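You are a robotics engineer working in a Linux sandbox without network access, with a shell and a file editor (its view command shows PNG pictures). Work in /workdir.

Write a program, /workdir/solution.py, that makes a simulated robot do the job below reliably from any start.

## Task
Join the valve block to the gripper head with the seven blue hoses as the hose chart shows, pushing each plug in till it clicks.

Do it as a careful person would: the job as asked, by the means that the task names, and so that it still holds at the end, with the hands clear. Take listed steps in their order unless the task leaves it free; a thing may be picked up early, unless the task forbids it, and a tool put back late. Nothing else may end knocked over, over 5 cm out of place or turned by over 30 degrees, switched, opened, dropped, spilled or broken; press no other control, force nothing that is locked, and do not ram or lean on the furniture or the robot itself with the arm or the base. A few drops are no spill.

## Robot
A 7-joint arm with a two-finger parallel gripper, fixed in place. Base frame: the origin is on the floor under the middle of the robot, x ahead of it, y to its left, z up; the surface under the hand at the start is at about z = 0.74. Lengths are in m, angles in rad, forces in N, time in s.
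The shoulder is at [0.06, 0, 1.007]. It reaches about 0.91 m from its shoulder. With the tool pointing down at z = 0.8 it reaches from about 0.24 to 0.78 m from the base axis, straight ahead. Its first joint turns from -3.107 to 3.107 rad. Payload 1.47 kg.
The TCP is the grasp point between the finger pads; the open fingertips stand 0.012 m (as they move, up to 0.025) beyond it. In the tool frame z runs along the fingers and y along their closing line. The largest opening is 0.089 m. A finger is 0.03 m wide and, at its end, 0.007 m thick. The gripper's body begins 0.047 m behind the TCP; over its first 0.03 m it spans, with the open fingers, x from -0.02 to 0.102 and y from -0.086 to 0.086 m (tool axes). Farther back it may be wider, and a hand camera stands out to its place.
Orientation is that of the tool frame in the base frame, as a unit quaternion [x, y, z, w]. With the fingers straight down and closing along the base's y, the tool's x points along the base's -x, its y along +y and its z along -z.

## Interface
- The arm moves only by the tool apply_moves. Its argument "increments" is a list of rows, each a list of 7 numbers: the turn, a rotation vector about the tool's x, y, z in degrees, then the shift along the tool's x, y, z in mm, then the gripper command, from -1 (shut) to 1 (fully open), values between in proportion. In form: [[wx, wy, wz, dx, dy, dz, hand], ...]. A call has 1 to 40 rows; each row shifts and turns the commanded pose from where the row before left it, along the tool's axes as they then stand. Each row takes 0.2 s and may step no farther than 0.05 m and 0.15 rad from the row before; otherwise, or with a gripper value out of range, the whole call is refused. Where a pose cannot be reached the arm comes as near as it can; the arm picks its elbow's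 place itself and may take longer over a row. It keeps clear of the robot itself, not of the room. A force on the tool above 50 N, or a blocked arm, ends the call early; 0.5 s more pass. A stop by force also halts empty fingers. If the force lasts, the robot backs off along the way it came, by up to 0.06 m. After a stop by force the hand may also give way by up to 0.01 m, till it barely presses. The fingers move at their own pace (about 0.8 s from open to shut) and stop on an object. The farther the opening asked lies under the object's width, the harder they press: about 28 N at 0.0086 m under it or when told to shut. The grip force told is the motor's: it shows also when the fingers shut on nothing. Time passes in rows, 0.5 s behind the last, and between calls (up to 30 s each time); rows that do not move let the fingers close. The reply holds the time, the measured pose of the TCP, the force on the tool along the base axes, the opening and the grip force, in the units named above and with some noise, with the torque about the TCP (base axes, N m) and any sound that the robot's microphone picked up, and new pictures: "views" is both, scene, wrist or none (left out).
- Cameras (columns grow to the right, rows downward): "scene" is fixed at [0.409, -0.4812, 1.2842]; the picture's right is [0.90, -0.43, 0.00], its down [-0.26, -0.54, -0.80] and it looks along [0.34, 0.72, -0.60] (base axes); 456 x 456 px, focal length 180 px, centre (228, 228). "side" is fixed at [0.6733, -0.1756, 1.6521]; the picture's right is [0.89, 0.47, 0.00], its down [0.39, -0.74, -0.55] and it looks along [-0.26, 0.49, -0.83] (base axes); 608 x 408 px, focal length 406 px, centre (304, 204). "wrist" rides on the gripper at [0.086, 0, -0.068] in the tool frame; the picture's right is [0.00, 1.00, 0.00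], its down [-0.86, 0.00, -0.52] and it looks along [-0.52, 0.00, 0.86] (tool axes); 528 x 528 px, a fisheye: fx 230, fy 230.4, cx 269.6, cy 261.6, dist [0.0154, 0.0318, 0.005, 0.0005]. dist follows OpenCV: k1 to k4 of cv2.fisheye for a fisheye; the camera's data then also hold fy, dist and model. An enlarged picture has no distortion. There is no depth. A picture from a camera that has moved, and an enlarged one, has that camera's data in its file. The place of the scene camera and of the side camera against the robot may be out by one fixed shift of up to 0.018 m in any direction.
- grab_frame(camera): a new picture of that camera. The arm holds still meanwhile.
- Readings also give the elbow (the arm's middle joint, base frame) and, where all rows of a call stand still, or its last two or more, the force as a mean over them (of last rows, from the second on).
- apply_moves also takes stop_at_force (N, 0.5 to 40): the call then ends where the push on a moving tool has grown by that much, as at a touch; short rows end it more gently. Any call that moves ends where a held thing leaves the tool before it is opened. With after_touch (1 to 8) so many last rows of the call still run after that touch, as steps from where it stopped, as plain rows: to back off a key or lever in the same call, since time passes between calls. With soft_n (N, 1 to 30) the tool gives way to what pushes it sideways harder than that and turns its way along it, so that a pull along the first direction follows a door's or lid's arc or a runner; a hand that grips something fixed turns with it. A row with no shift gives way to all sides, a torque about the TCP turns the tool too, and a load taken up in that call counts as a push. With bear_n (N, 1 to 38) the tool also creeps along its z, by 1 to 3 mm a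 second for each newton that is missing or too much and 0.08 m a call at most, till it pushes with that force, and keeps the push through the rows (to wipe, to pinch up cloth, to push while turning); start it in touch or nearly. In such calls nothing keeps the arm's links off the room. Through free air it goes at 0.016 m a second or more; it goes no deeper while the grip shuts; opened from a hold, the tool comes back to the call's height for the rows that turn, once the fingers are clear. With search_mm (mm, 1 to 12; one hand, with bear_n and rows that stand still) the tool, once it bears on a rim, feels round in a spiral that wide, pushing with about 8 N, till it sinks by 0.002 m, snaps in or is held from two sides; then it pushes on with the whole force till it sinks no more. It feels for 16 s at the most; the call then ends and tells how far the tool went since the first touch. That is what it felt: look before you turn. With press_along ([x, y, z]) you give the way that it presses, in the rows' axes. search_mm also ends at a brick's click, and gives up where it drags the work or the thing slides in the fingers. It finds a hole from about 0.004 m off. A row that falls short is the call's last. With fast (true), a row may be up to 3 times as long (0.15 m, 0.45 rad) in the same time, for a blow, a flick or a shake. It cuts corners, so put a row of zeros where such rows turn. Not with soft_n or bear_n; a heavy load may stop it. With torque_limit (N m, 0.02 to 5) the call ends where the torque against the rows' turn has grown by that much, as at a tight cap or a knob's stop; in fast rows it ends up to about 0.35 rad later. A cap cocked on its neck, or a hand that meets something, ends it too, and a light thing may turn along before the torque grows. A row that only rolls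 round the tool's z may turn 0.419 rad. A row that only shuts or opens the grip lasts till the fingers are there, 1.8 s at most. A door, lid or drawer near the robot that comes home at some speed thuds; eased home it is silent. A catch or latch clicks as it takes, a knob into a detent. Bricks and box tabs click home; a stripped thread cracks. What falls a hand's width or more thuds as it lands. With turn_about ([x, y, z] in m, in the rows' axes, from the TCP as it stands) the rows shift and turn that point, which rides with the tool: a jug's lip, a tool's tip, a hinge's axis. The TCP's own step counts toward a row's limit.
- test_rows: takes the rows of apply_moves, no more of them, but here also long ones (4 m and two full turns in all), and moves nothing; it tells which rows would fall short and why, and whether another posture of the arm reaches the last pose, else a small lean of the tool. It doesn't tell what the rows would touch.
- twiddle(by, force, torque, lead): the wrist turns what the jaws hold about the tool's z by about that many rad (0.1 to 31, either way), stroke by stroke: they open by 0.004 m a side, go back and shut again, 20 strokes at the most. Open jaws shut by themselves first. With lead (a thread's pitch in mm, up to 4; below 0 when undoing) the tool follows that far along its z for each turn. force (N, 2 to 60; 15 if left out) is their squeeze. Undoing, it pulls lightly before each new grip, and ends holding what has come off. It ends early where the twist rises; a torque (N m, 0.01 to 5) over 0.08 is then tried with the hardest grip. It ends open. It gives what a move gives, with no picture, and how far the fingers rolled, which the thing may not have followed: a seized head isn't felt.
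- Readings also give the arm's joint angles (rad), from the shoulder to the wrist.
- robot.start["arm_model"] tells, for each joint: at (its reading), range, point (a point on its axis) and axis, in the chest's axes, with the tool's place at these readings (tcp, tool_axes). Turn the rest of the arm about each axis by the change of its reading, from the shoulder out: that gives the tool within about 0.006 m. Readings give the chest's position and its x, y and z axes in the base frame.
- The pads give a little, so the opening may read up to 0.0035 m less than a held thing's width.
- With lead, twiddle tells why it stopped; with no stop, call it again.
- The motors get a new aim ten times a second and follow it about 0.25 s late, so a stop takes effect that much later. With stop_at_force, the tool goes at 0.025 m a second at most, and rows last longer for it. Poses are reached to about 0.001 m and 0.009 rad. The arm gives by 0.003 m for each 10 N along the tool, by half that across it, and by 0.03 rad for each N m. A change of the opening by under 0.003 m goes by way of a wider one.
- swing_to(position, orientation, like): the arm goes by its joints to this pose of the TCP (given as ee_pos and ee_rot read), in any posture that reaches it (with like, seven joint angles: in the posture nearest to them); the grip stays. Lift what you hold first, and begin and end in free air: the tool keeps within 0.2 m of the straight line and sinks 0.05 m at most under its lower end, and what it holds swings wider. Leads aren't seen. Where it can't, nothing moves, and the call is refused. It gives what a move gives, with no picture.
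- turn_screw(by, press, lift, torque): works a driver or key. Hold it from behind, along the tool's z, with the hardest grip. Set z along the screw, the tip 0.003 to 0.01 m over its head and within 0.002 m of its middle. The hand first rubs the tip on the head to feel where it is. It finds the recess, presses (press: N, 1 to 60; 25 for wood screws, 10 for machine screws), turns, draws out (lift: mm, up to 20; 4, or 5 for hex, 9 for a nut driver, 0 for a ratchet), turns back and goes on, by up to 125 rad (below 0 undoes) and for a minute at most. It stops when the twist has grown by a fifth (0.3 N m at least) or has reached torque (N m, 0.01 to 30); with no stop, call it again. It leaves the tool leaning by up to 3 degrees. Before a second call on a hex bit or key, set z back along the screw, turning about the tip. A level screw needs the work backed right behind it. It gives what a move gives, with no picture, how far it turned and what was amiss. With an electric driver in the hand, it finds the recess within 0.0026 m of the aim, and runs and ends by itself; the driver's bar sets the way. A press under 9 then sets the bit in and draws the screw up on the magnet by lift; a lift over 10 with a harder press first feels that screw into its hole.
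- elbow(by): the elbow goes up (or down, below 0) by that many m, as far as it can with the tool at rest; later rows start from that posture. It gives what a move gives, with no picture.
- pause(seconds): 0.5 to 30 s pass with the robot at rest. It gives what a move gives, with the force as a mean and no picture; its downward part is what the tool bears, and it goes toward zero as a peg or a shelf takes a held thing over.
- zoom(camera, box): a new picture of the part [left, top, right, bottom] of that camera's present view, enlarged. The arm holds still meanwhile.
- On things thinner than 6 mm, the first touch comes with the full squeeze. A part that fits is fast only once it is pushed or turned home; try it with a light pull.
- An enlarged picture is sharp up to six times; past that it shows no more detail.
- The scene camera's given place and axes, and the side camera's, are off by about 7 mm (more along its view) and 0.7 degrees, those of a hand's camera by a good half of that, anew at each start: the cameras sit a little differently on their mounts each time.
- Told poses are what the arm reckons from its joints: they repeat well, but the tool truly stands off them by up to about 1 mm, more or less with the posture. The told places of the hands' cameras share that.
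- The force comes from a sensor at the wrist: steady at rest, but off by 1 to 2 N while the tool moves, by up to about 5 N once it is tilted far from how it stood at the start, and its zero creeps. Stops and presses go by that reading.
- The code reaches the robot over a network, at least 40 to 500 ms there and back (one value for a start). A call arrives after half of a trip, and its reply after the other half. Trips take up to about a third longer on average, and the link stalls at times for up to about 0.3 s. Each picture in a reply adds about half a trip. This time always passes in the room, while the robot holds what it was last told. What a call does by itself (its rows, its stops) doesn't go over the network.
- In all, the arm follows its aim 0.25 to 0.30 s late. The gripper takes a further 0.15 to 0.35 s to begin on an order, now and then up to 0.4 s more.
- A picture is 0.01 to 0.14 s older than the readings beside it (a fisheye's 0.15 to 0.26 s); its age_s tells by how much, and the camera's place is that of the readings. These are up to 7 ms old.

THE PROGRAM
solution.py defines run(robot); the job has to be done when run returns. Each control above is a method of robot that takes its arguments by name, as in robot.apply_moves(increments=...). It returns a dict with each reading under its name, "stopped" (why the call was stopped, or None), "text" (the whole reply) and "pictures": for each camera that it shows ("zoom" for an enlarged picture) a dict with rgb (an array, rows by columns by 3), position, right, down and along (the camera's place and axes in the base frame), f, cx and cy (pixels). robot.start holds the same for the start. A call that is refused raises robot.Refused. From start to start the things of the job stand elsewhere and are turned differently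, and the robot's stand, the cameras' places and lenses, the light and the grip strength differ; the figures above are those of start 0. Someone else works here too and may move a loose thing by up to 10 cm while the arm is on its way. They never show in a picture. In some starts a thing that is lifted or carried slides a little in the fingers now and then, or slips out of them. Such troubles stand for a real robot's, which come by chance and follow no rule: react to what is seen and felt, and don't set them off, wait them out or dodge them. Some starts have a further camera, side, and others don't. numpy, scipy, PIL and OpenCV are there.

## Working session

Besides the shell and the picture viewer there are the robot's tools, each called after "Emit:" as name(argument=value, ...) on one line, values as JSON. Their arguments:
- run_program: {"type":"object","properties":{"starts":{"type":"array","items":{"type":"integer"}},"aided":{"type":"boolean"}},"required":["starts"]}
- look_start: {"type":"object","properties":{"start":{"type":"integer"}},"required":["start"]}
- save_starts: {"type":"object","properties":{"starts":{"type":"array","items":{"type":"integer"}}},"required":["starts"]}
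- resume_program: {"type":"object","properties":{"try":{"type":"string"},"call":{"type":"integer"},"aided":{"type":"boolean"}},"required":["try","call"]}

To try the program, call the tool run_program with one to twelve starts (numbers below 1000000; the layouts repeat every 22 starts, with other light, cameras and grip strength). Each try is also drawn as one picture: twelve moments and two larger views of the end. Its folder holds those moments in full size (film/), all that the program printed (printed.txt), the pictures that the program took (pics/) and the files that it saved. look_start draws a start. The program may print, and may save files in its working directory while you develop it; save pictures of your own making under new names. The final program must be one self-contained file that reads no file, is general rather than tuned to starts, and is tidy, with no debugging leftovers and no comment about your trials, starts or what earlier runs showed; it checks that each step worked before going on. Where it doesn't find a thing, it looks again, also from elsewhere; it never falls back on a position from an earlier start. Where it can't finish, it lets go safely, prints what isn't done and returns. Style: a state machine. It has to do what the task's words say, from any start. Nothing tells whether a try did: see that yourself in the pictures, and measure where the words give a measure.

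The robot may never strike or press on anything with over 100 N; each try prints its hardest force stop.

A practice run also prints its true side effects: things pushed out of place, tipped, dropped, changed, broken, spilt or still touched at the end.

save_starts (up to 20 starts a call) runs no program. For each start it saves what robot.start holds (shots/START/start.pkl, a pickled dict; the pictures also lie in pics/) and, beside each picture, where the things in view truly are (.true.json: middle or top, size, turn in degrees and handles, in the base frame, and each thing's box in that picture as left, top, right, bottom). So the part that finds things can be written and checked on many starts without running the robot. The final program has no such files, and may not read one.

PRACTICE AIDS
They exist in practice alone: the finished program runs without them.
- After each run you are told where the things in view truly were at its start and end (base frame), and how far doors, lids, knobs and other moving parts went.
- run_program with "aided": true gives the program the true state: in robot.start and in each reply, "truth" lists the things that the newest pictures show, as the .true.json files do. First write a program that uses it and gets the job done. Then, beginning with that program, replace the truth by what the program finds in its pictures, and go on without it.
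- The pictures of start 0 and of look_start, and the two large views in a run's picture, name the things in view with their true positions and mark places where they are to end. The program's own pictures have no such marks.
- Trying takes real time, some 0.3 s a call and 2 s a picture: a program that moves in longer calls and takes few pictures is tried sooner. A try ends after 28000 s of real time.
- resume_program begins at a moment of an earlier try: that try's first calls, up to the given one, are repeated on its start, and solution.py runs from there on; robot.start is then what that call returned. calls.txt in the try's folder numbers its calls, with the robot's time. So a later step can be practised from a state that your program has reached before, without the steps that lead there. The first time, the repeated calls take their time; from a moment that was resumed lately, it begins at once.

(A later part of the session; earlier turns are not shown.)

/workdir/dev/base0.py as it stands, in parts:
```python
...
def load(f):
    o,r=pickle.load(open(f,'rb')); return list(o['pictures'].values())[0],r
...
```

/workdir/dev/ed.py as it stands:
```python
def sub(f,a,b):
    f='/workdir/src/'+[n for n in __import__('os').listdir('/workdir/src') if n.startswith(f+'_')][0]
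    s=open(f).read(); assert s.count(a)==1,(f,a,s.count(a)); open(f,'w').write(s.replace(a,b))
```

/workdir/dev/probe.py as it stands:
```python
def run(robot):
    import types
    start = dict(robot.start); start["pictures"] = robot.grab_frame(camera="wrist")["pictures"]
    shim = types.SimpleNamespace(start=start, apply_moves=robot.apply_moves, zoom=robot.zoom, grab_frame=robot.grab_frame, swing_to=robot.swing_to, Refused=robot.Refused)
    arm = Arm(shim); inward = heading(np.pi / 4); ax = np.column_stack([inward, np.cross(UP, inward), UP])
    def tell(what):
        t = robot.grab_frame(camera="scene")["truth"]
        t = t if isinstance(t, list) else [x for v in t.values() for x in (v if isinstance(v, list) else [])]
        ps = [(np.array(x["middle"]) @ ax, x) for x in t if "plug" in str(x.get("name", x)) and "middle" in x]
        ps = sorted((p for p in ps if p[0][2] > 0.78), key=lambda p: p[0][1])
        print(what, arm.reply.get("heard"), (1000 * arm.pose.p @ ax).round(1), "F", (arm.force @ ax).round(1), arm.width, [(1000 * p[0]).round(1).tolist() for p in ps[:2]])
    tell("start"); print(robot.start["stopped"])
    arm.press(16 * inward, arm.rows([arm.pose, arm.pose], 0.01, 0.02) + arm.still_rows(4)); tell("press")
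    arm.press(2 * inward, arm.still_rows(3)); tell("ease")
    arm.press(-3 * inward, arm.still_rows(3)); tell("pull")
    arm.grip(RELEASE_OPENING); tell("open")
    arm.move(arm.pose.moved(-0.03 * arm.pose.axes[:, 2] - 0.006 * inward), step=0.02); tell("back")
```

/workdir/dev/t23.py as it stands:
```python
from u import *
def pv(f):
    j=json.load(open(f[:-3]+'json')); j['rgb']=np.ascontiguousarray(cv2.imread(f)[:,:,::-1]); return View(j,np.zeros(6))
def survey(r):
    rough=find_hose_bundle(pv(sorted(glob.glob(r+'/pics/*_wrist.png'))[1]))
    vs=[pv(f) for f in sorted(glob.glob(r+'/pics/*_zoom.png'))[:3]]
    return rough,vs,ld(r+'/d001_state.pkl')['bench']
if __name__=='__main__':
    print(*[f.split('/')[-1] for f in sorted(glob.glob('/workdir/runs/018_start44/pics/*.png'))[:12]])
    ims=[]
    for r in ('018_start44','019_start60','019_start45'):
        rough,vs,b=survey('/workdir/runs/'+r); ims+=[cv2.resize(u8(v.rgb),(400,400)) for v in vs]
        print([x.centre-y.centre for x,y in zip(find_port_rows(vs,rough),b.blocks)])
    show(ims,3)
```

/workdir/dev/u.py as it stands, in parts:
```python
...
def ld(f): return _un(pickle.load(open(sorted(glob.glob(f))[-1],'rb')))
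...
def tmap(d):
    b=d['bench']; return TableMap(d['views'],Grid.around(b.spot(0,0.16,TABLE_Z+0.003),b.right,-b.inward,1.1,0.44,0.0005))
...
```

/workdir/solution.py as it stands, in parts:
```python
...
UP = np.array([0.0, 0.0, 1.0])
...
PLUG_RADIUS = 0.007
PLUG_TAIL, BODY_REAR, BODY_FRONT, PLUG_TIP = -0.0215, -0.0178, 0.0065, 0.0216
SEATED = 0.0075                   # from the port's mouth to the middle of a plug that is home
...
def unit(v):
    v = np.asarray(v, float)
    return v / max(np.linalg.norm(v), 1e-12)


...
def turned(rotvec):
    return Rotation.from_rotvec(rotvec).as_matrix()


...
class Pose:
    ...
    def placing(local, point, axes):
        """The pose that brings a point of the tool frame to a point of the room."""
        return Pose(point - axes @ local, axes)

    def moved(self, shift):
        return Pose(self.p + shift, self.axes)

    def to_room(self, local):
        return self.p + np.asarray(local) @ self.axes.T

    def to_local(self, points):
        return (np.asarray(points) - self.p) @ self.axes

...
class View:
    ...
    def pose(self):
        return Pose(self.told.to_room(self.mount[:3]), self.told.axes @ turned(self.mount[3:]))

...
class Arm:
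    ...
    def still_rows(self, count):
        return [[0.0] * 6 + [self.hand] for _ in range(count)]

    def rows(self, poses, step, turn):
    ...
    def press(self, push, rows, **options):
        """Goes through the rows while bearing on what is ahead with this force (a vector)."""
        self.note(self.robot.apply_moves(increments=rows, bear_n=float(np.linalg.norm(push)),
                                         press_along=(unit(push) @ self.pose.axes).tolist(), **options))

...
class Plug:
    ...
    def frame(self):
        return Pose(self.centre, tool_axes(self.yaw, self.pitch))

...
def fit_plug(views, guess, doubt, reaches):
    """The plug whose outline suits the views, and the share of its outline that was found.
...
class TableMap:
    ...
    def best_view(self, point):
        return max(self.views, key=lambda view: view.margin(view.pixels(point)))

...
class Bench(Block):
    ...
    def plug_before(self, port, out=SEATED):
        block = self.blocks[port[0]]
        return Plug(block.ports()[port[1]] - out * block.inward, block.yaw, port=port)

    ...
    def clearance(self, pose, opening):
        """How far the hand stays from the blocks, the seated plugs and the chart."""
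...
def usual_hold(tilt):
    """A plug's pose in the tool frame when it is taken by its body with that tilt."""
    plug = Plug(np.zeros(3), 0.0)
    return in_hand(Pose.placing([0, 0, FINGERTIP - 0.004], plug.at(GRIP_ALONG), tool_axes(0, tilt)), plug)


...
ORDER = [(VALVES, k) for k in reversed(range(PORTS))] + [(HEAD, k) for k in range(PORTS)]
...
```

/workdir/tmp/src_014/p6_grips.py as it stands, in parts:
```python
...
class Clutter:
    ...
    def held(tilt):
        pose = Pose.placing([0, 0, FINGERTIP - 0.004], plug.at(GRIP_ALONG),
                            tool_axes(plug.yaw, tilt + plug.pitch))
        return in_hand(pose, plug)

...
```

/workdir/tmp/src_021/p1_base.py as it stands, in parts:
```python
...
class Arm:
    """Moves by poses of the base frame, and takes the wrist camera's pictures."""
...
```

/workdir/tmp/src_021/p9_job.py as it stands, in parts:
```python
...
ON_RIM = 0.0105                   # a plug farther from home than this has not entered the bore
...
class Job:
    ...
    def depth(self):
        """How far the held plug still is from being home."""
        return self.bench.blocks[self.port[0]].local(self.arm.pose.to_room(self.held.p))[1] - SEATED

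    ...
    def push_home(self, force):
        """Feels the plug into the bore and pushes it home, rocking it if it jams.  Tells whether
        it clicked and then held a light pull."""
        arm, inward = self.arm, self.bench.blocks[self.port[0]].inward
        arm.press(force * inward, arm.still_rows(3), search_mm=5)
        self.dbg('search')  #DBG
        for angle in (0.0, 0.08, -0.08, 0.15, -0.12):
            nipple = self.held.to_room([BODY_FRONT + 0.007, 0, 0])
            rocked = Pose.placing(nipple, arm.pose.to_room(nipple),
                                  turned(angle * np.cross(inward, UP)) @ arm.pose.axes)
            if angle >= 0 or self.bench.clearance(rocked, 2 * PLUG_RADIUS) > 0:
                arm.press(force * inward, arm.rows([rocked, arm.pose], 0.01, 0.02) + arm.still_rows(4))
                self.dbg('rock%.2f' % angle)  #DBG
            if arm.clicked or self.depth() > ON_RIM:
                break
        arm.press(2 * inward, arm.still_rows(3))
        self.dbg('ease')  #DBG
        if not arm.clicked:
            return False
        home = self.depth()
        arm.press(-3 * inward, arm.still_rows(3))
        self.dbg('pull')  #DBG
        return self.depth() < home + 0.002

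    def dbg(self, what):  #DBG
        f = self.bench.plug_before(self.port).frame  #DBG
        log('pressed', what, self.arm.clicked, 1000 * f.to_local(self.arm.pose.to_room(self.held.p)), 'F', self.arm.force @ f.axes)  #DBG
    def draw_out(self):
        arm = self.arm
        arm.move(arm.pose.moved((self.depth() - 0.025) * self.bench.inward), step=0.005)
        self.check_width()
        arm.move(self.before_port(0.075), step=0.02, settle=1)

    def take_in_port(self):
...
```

Emit:
resume_program(try="021_start1005", call=524, aided=true)

```text
start 1005: the program ran to its end; ended at 748 s after 12 calls; force stops 0; side effects: none; picture: runs/022_start1005/film.png
truly, at the start (base frame, m): blue air hose middle [0.396, 0.219, 0.743]; hose plug middle [0.187, 0.395, 0.747], turned 51.0 degrees; hose plug middle [0.604, 0.041, 0.747], turned -130.0 degrees; blue air hose middle [0.311, 0.275, 0.743]; hose plug middle [0.128, 0.478, 0.747], turned 42.0 degrees; hose plug middle [0.492, 0.07, 0.747], turned -138.0 degrees; blue air hose middle [0.416, 0.288, 0.743]; hose plug middle [0.208, 0.467, 0.747], turned 49.0 degrees; hose plug middle [0.622, 0.109, 0.747], turned -131.0 degrees; blue air hose middle [0.274, 0.449, 0.744]; hose plug middle [0.079, 0.638, 0.747], turned 50.0 degrees; hose plug middle [0.471, 0.262, 0.747], turned -129.0 degrees; blue air hose middle [0.345, 0.394, 0.743]; hose plug middle [0.131, 0.564, 0.747], turned 49.0 degrees; hose plug middle [0.546, 0.211, 0.747], turned -130.0 degrees; blue air hose middle [0.354, 0.494, 0.743]
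truly, at the end (base frame, m): blue air hose middle [0.486, 0.31, 0.768]; hose plug middle [0.427, 0.518, 0.788], turned -45.0 degrees; hose plug middle [0.694, 0.248, 0.788], turned -45.0 degrees; blue air hose middle [0.478, 0.313, 0.765]; hose plug middle [0.455, 0.49, 0.788], turned -45.0 degrees; hose plug middle [0.639, 0.306, 0.788], turned -45.0 degrees; blue air hose middle [0.426, 0.349, 0.759]; hose plug middle [0.399, 0.547, 0.788], turned -45.0 degrees; hose plug middle [0.611, 0.335, 0.788], turned -45.0 degrees; blue air hose middle [0.36, 0.415, 0.759]; hose plug middle [0.342, 0.603, 0.788], turned -45.0 degrees; hose plug middle [0.554, 0.391, 0.788], turned -45.0 degrees; blue air hose middle [0.454, 0.36, 0.773]; hose plug middle [0.37, 0.575, 0.788], turned -45.0 degrees; hose plug middle [0.667, 0.278, 0.787], turned -45.0 degrees; blue air hose middle [0.373, 0.454, 0.763]
start None [ 649.7 -315.8  810.7] F [-5.6  0.4  1.3] 0.014 []
stopped in row 3: it sank and bears again, or is held from two sides; the commanded pose is now the measured one
press None [ 659.  -316.4  809.4] F [-9.7  1.3  3.8] 0.0892 []
ease None [ 658.  -315.7  809.7] F [-4.7  0.2  2.1] 0.0888 []
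pull None [ 653.5 -315.2  810. ] F [-0.2 -0.2  0.4] 0.0888 []
open None [ 652.7 -315.8  809.8] F [-0.4  0.1  1.1] 0.0207 []
back None [ 639.6 -315.5  839.3] F [ 0.4 -0.4  0.6] 0.0207 []
```

```bash
cd /workdir && python3 -c "
import json,glob; t=json.load(open(sorted(glob.glob('shots/1/pics/*wrist.true.json'))[0])); print(type(t), str(t)[:420])"; python3 - <<'P'
s=open('/workdir/dev/probe.py').read()
s=s.replace('arm = Arm(shim);','arm = Arm(shim); arm.hand = -1.0;').replace('camera="scene"','camera="wrist"')
s=s.replace('    tell("start");','    print(str(robot.grab_frame(camera="wrist")["truth"])[:300]); tell("start");')
open('/workdir/dev/probe.py','w').write(s)
P
```

```text
<class 'dict'> {'time_s': 0.0, 'things': [{'name': 'blue air hose', 'centre': [0.257, -0.263, 0.743], 'corners': [[0.427, -0.075, 0.747], [0.427, -0.075, 0.747], [0.087, -0.45, 0.747], [0.087, -0.45, 0.747]], 'top_z': 0.747, 'box': [298, 155, 424, 308]}, {'name': 'hose plug', 'centre': [0.441, -0.06, 0.747], 'size': [0.014, 0.014, 0.043], 'yaw': -42.0, 'tilt': 90, 'foot_top_z': [0.739, 0.755], 'box': [421, 300, 429, 310]}, {'name':
```

```bash
cd /workdir && sed -i 's/x\["middle"\]/x["centre"]/; s/"middle" in x/"centre" in x/; s/print(str(robot.grab_frame(camera="wrist")\["truth"\])\[:300\]); //' dev/probe.py && cat tmp/final_021.py dev/probe.py > solution.py
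```

```text
(no output)
```

Emit:
resume_program(try="021_start1005", call=524, aided=true)

```text
start 1005: the program ran to its end; ended at 747 s after 12 calls; force stops 0; side effects: none; picture: runs/023_start1005/film.png
truly, at the start (base frame, m): blue air hose middle [0.396, 0.219, 0.743]; hose plug middle [0.187, 0.395, 0.747], turned 51.0 degrees; hose plug middle [0.604, 0.041, 0.747], turned -130.0 degrees; blue air hose middle [0.311, 0.275, 0.743]; hose plug middle [0.128, 0.478, 0.747], turned 42.0 degrees; hose plug middle [0.492, 0.07, 0.747], turned -138.0 degrees; blue air hose middle [0.416, 0.288, 0.743]; hose plug middle [0.208, 0.467, 0.747], turned 49.0 degrees; hose plug middle [0.622, 0.109, 0.747], turned -131.0 degrees; blue air hose middle [0.274, 0.449, 0.744]; hose plug middle [0.079, 0.638, 0.747], turned 50.0 degrees; hose plug middle [0.471, 0.262, 0.747], turned -129.0 degrees; blue air hose middle [0.345, 0.394, 0.743]; hose plug middle [0.131, 0.564, 0.747], turned 49.0 degrees; hose plug middle [0.546, 0.211, 0.747], turned -130.0 degrees; blue air hose middle [0.354, 0.494, 0.743]
truly, at the end (base frame, m): blue air hose middle [0.486, 0.31, 0.768]; hose plug middle [0.427, 0.518, 0.788], turned -45.0 degrees; hose plug middle [0.694, 0.248, 0.788], turned -45.0 degrees; blue air hose middle [0.478, 0.313, 0.766]; hose plug middle [0.455, 0.49, 0.788], turned -45.0 degrees; hose plug middle [0.639, 0.306, 0.788], turned -45.0 degrees; blue air hose middle [0.426, 0.349, 0.759]; hose plug middle [0.399, 0.547, 0.788], turned -45.0 degrees; hose plug middle [0.611, 0.335, 0.788], turned -45.0 degrees; blue air hose middle [0.36, 0.415, 0.759]; hose plug middle [0.342, 0.603, 0.788], turned -45.0 degrees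; hose plug middle [0.554, 0.391, 0.788], turned -45.0 degrees; blue air hose middle [0.455, 0.361, 0.773]; hose plug middle [0.37, 0.575, 0.788], turned -45.0 degrees; hose plug middle [0.667, 0.278, 0.788], turned -45.0 degrees; blue air hose middle [0.373, 0.454, 0.763]
start None [ 649.7 -315.8  810.7] F [-5.6  0.4  1.3] 0.014 [[668.2, -275.1, 788.0], [668.2, -235.5, 788.0]]
stopped in row 3: it sank and bears again, or is held from two sides; the commanded pose is now the measured one
press None [ 651.4 -316.1  808.1] F [-13.7   2.7   4.3] 0.014 [[668.2, -275.1, 788.0], [668.2, -235.5, 788.0]]
ease None [ 651.  -315.9  808.5] F [-4.2  0.3 -0.2] 0.014 [[668.2, -275.1, 788.0], [668.2, -235.5, 788.0]]
pull None [ 650.7 -315.5  810.2] F [ 3.3 -0.9 -1.9] 0.014 [[668.2, -275.1, 788.0], [668.2, -235.5, 788.0]]
open None [ 650.8 -315.6  810.3] F [-0.3 -0.2  0.4] 0.0205 [[668.2, -275.1, 788.0], [668.2, -235.5, 788.0]]
back None [ 635.1 -316.1  837.5] F [-0.3 -0.  -0.1] 0.0205 [[666.1, -315.4, 788.0], [668.2, -275.1, 788.0]]
```

```bash
cd /workdir; python3 - <<'P'
s=open('/workdir/dev/probe.py').read()
a=s.index('    tell("start")'); b=s.index('    arm.press(2 * inward')
s=s[:a]+'''    def brief(what): print(what, arm.reply.get("heard"), (1000 * arm.pose.p @ ax).round(1), "F", (arm.force @ ax).round(1))
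    for f in (16, 14, 15, 16, 17, 18, 20, 22):
        arm.press(f * inward, arm.still_rows(6)); brief("press%d" % f)
        if arm.clicked: break
'''+s[b:]
s=s.replace('tell("ease")','brief("ease")').replace('tell("pull")','brief("pull")').replace('tell("open")','brief("open")')
open('/workdir/dev/probe.py','w').write(s)
P
cat tmp/final_021.py dev/probe.py > solution.py
cd dev; cat > t31.py <<'P'
from t23 import *
def proud(m,b):
    out=[]
    for p in sorted(ORDER):
        g=b.plug_before(p); v=[m.best_view(g.centre)]
        s,sh=max((fit_plug(v,b.plug_before(p,SEATED+q),(0.002,0.001,0.0001,0.03,0.001),(0.0012,0.0008,0.0005)) for q in (0,0.002)),key=lambda f:f[1])
        out.append(-1000*g.frame.to_local(s.centre)[0])
    return np.array(out)
if __name__=='__main__':
  A=[]
  for r in sorted(glob.glob('/workdir/runs/019_*')+glob.glob('/workdir/runs/020_*')):
    d=ld(r+'/d*_over.pkl'); o=proud(tmap(d),d['bench']); A.append(o)
  A=np.array(A); print('median per run',np.median(A,axis=1).round(1)); B=A-np.median(A,axis=1,keepdims=True)
  print('mean',B.mean(0).round(1)); print('sd',B.std(0).round(2)); print('max per run',B.max(1).round(1))
P
python3 t31.py
```

```text
median per run [-0.4 -0.5 -0.6 -0.1 -1.1 -0.8 -0.6 -1.2 -0.8 -0.7 -1.  -1.  -1.4 -0.3 -1.3 -1.  -0.6 -1.1 -1.  -0.4 -0.6 -0.4 -0.7 -1.2]
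mean [-0.1 -0.1 -0.1 -0.1 -0.   0.1 -0.1  0.  -0.1 -0.  -0.1 -0.1 -0.1  0.1]
sd [0.43 0.44 0.53 0.52 0.43 0.51 0.42 0.46 0.43 0.41 0.44 0.49 0.45 0.51]
max per run [0.1 0.9 0.5 0.3 1.8 0.6 0.4 0.5 1.  0.2 0.5 0.3 0.5 0.2 0.6 1.1 0.7 0.4 0.4 0.9 0.4 0.7 0.3 0.2]
```

Emit:
resume_program(try="021_start1005", call=524, aided=true)

```text
start 1005: the program ran to its end; ended at 751 s after 10 calls; force stops 0; side effects: none; picture: runs/024_start1005/film.png
truly, at the start (base frame, m): blue air hose middle [0.396, 0.219, 0.743]; hose plug middle [0.187, 0.395, 0.747], turned 51.0 degrees; hose plug middle [0.604, 0.041, 0.747], turned -130.0 degrees; blue air hose middle [0.311, 0.275, 0.743]; hose plug middle [0.128, 0.478, 0.747], turned 42.0 degrees; hose plug middle [0.492, 0.07, 0.747], turned -138.0 degrees; blue air hose middle [0.416, 0.288, 0.743]; hose plug middle [0.208, 0.467, 0.747], turned 49.0 degrees; hose plug middle [0.622, 0.109, 0.747], turned -131.0 degrees; blue air hose middle [0.274, 0.449, 0.744]; hose plug middle [0.079, 0.638, 0.747], turned 50.0 degrees; hose plug middle [0.471, 0.262, 0.747], turned -129.0 degrees; blue air hose middle [0.345, 0.394, 0.743]; hose plug middle [0.131, 0.564, 0.747], turned 49.0 degrees; hose plug middle [0.546, 0.211, 0.747], turned -130.0 degrees; blue air hose middle [0.354, 0.494, 0.743]
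truly, at the end (base frame, m): blue air hose middle [0.487, 0.31, 0.768]; hose plug middle [0.427, 0.518, 0.788], turned -45.0 degrees; hose plug middle [0.694, 0.249, 0.788], turned -45.0 degrees; blue air hose middle [0.478, 0.313, 0.766]; hose plug middle [0.455, 0.49, 0.788], turned -45.0 degrees; hose plug middle [0.639, 0.306, 0.788], turned -45.0 degrees; blue air hose middle [0.426, 0.349, 0.759]; hose plug middle [0.399, 0.547, 0.788], turned -45.0 degrees; hose plug middle [0.611, 0.335, 0.788], turned -45.0 degrees; blue air hose middle [0.36, 0.415, 0.759]; hose plug middle [0.342, 0.603, 0.788], turned -45.0 degrees; hose plug middle [0.554, 0.391, 0.788], turned -45.0 degrees; blue air hose middle [0.455, 0.361, 0.773]; hose plug middle [0.37, 0.575, 0.788], turned -45.0 degrees; hose plug middle [0.667, 0.278, 0.788], turned -45.0 degrees; blue air hose middle [0.373, 0.454, 0.763]
press16 None [ 651.1 -316.1  808.2] F [-14.    2.9   4.7]
press14 None [ 651.3 -316.1  808.2] F [-14.1   2.8   3.7]
press15 None [ 651.5 -316.1  808.2] F [-15.1   3.1   4.1]
press16 snap [ 651.7 -316.1  808.2] F [-15.9   2.9   4.5]
ease None [ 651.5 -315.9  808.6] F [-4.5  0.2 -0.3]
pull None [ 651.2 -315.6  810.2] F [ 4.5 -1.4 -2.6]
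open None [ 651.3 -315.7  810.3] F [-0.  -0.3 -0.1]
back None [ 635.4 -316.1  838.4] F [ 0.3 -0.1  0.4] 0.0205 [[666.8, -314.7, 788.0], [668.2, -275.1, 788.0]]
```

```bash
cd /workdir/dev && python3 - <<'P'
from ed import sub
s=open('/workdir/src/p9_job.py').read()
a=s.index('        for angle in (0.0, 0.08, -0.08, 0.15, -0.12):'); b=s.index('    def dbg(self, what)')
sub('p9',s[a:b],'''        for angle in (0.0, 0.08, -0.08, 0.15, -0.12):
            if arm.clicked or (angle and self.depth() > ON_RIM):
                break
            self.rock(force * inward, angle)
        if not arm.clicked:
            arm.press(2 * inward, arm.still_rows(3))
        if not arm.clicked:
            return False
        self.rock(20 * inward, 0.05)      # the catch takes a little before the plug is right home
        arm.press(2 * inward, arm.still_rows(3))
        self.dbg('ease')  #DBG
        home = self.depth()
        arm.press(-3 * inward, arm.still_rows(3))
        self.dbg('pull')  #DBG
        return self.depth() < home + 0.002

    def rock(self, push, angle):
        """Bears on the plug while the hand tilts about its nipple and back."""
        arm = self.arm
        nipple = self.held.to_room([BODY_FRONT + 0.007, 0, 0])
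        rocked = Pose.placing(nipple, arm.pose.to_room(nipple),
                              turned(angle * np.cross(unit(push), UP)) @ arm.pose.axes)
        if angle >= 0 or self.bench.clearance(rocked, 2 * PLUG_RADIUS) > 0:
            arm.press(push, arm.rows([rocked, arm.pose], 0.01, 0.02) + arm.still_rows(4))
            self.dbg('rock%.2f' % angle)  #DBG

''')
s=open('/workdir/dev/probe.py').read()
s=s.replace('    arm.press(2 * inward','''    nip = usual_hold(np.radians(16)).to_room([BODY_FRONT + 0.007, 0, 0])
    rocked = Pose.placing(nip, arm.pose.to_room(nip), turned(0.05 * np.cross(inward, UP)) @ arm.pose.axes)
    arm.press(20 * inward, arm.rows([rocked, arm.pose], 0.01, 0.02) + arm.still_rows(4)); brief("firm")
    arm.press(2 * inward''')
open('/workdir/dev/probe.py','w').write(s)
P
cd ..; cat tmp/final_021.py dev/probe.py > solution.py
```

```text
(no output)
```

Emit:
resume_program(try="021_start1005", call=524, aided=true)

```text
start 1005: the program ran to its end; ended at 754 s after 11 calls; force stops 0; side effects: none; picture: runs/025_start1005/film.png
truly, at the start (base frame, m): blue air hose middle [0.396, 0.219, 0.743]; hose plug middle [0.187, 0.395, 0.747], turned 51.0 degrees; hose plug middle [0.604, 0.041, 0.747], turned -130.0 degrees; blue air hose middle [0.311, 0.275, 0.743]; hose plug middle [0.128, 0.478, 0.747], turned 42.0 degrees; hose plug middle [0.492, 0.07, 0.747], turned -138.0 degrees; blue air hose middle [0.416, 0.288, 0.743]; hose plug middle [0.208, 0.467, 0.747], turned 49.0 degrees; hose plug middle [0.622, 0.109, 0.747], turned -131.0 degrees; blue air hose middle [0.274, 0.449, 0.744]; hose plug middle [0.079, 0.638, 0.747], turned 50.0 degrees; hose plug middle [0.471, 0.262, 0.747], turned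 -129.0 degrees; blue air hose middle [0.345, 0.394, 0.743]; hose plug middle [0.131, 0.564, 0.747], turned 49.0 degrees; hose plug middle [0.546, 0.211, 0.747], turned -130.0 degrees; blue air hose middle [0.354, 0.494, 0.743]
truly, at the end (base frame, m): blue air hose middle [0.487, 0.311, 0.769]; hose plug middle [0.427, 0.518, 0.788], turned -45.0 degrees; hose plug middle [0.695, 0.249, 0.788], turned -45.0 degrees; blue air hose middle [0.478, 0.313, 0.766]; hose plug middle [0.455, 0.49, 0.788], turned -45.0 degrees; hose plug middle [0.639, 0.306, 0.788], turned -45.0 degrees; blue air hose middle [0.426, 0.349, 0.759]; hose plug middle [0.399, 0.547, 0.788], turned -45.0 degrees; hose plug middle [0.611, 0.335, 0.788], turned -45.0 degrees; blue air hose middle [0.36, 0.415, 0.759]; hose plug middle [0.342, 0.603, 0.788], turned -45.0 degrees; hose plug middle [0.554, 0.391, 0.788], turned -45.0 degrees; blue air hose middle [0.455, 0.361, 0.773]; hose plug middle [0.37, 0.575, 0.788], turned -45.0 degrees; hose plug middle [0.667, 0.278, 0.788], turned -45.0 degrees; blue air hose middle [0.373, 0.454, 0.763]
press16 None [ 651.1 -316.1  808.2] F [-14.    2.9   4.7]
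press14 None [ 651.3 -316.1  808.2] F [-14.1   2.8   3.7]
press15 None [ 651.5 -316.1  808.2] F [-15.1   3.1   4.1]
press16 snap [ 651.7 -316.1  808.2] F [-15.9   2.9   4.5]
firm None [ 654.7 -316.1  807.3] F [-19.5   3.9   4.7]
ease None [ 654.4 -315.9  807.3] F [-4.8 -0.1 -2.1]
pull None [ 654.1 -315.7  808.6] F [ 3.7 -1.9 -6.4]
open None [ 654.4 -315.8  809. ] F [-0.6 -0.3 -0.3]
back None [ 638.  -316.2  839. ] F [ 0.1 -0.4  0.2] 0.0207 [[667.5, -315.4, 788.0], [668.2, -275.1, 788.0]]
```

```bash
cd /workdir && python3 - <<'P'
s=open('/workdir/dev/probe.py').read()
s=s.replace('arm.press(20 * inward, arm.rows([rocked, arm.pose], 0.01, 0.02) + arm.still_rows(4)); brief("firm")',
'''side = arm.force - (arm.force @ inward) * inward
    arm.press(17 * inward, arm.rows([arm.pose.moved(0.0003 * side)], 0.01, 0.02) + arm.still_rows(6)); brief("relief")''')
open('/workdir/dev/probe.py','w').write(s)
P
cat tmp/final_021.py dev/probe.py > solution.py
```

```text
(no output)
```

Emit:
resume_program(try="021_start1005", call=524, aided=true)

```text
start 1005: the program ran to its end; ended at 754 s after 11 calls; force stops 0; side effects: none; picture: runs/026_start1005/film.png
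truly, at the start (base frame, m): blue air hose middle [0.396, 0.219, 0.743]; hose plug middle [0.187, 0.395, 0.747], turned 51.0 degrees; hose plug middle [0.604, 0.041, 0.747], turned -130.0 degrees; blue air hose middle [0.311, 0.275, 0.743]; hose plug middle [0.128, 0.478, 0.747], turned 42.0 degrees; hose plug middle [0.492, 0.07, 0.747], turned -138.0 degrees; blue air hose middle [0.416, 0.288, 0.743]; hose plug middle [0.208, 0.467, 0.747], turned 49.0 degrees; hose plug middle [0.622, 0.109, 0.747], turned -131.0 degrees; blue air hose middle [0.274, 0.449, 0.744]; hose plug middle [0.079, 0.638, 0.747], turned 50.0 degrees; hose plug middle [0.471, 0.262, 0.747], turned -129.0 degrees; blue air hose middle [0.345, 0.394, 0.743]; hose plug middle [0.131, 0.564, 0.747], turned 49.0 degrees; hose plug middle [0.546, 0.211, 0.747], turned -130.0 degrees; blue air hose middle [0.354, 0.494, 0.743]
truly, at the end (base frame, m): blue air hose middle [0.487, 0.311, 0.768]; hose plug middle [0.427, 0.518, 0.788], turned -45.0 degrees; hose plug middle [0.695, 0.249, 0.788], turned -45.0 degrees; blue air hose middle [0.478, 0.313, 0.766]; hose plug middle [0.455, 0.49, 0.788], turned -45.0 degrees; hose plug middle [0.639, 0.306, 0.788], turned -45.0 degrees; blue air hose middle [0.426, 0.349, 0.759]; hose plug middle [0.399, 0.547, 0.788], turned -45.0 degrees; hose plug middle [0.611, 0.335, 0.788], turned -45.0 degrees; blue air hose middle [0.36, 0.415, 0.759]; hose plug middle [0.342, 0.603, 0.788], turned -45.0 degrees; hose plug middle [0.554, 0.391, 0.788], turned -45.0 degrees; blue air hose middle [0.455, 0.361, 0.773]; hose plug middle [0.37, 0.575, 0.788], turned -45.0 degrees; hose plug middle [0.667, 0.278, 0.788], turned -45.0 degrees; blue air hose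 middle [0.373, 0.454, 0.763]
press16 None [ 651.1 -316.1  808.2] F [-14.    2.9   4.7]
press14 None [ 651.3 -316.1  808.2] F [-14.1   2.8   3.7]
press15 None [ 651.5 -316.1  808.2] F [-15.1   3.1   4.1]
press16 snap [ 651.7 -316.1  808.2] F [-15.9   2.9   4.5]
relief None [ 652.9 -315.9  808.1] F [-16.1   2.    3.5]
ease None [ 652.7 -315.8  808.6] F [-5.2 -0.3 -1. ]
pull None [ 652.4 -315.4  810.1] F [ 3.9 -2.5 -3.7]
open None [ 652.5 -315.4  810.3] F [-0.4 -0.3 -0.1]
back None [ 637.  -315.2  840. ] F [-0.1 -0.4  0.3] 0.0207 [[667.5, -315.4, 788.0], [668.2, -275.1, 788.0]]
```

```bash
cd /workdir/dev && python3 - <<'P'
from ed import sub
s=open('/workdir/src/p9_job.py').read()
a=s.index('        for angle in (0.0, 0.08, -0.08, 0.15, -0.12):'); b=s.index('        home = self.depth()')
sub('p9',s[a:b],'''        for angle in (0.0, 0.08, -0.08, 0.15, -0.12, 0.0):
            self.rock(force * inward, 0.0 if arm.clicked else angle)
            caught = arm.clicked
            if not caught and self.depth() > ON_RIM:
                break
            # A side load binds the plug, and the catch takes a little before it is right home.
            give = np.clip(0.0003 * (arm.force - (arm.force @ inward) * inward), -0.002, 0.002)
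            arm.press((force + 1) * inward, arm.rows([arm.pose.moved(give)], 0.01, 0.02) + arm.still_rows(6))
            self.dbg('give')  #DBG
            if caught:
                break
        arm.press(2 * inward, arm.still_rows(3))
        self.dbg('ease')  #DBG
        if not arm.clicked:
            return False
''')
P
./build.sh dev
```

```text
built 2110
```

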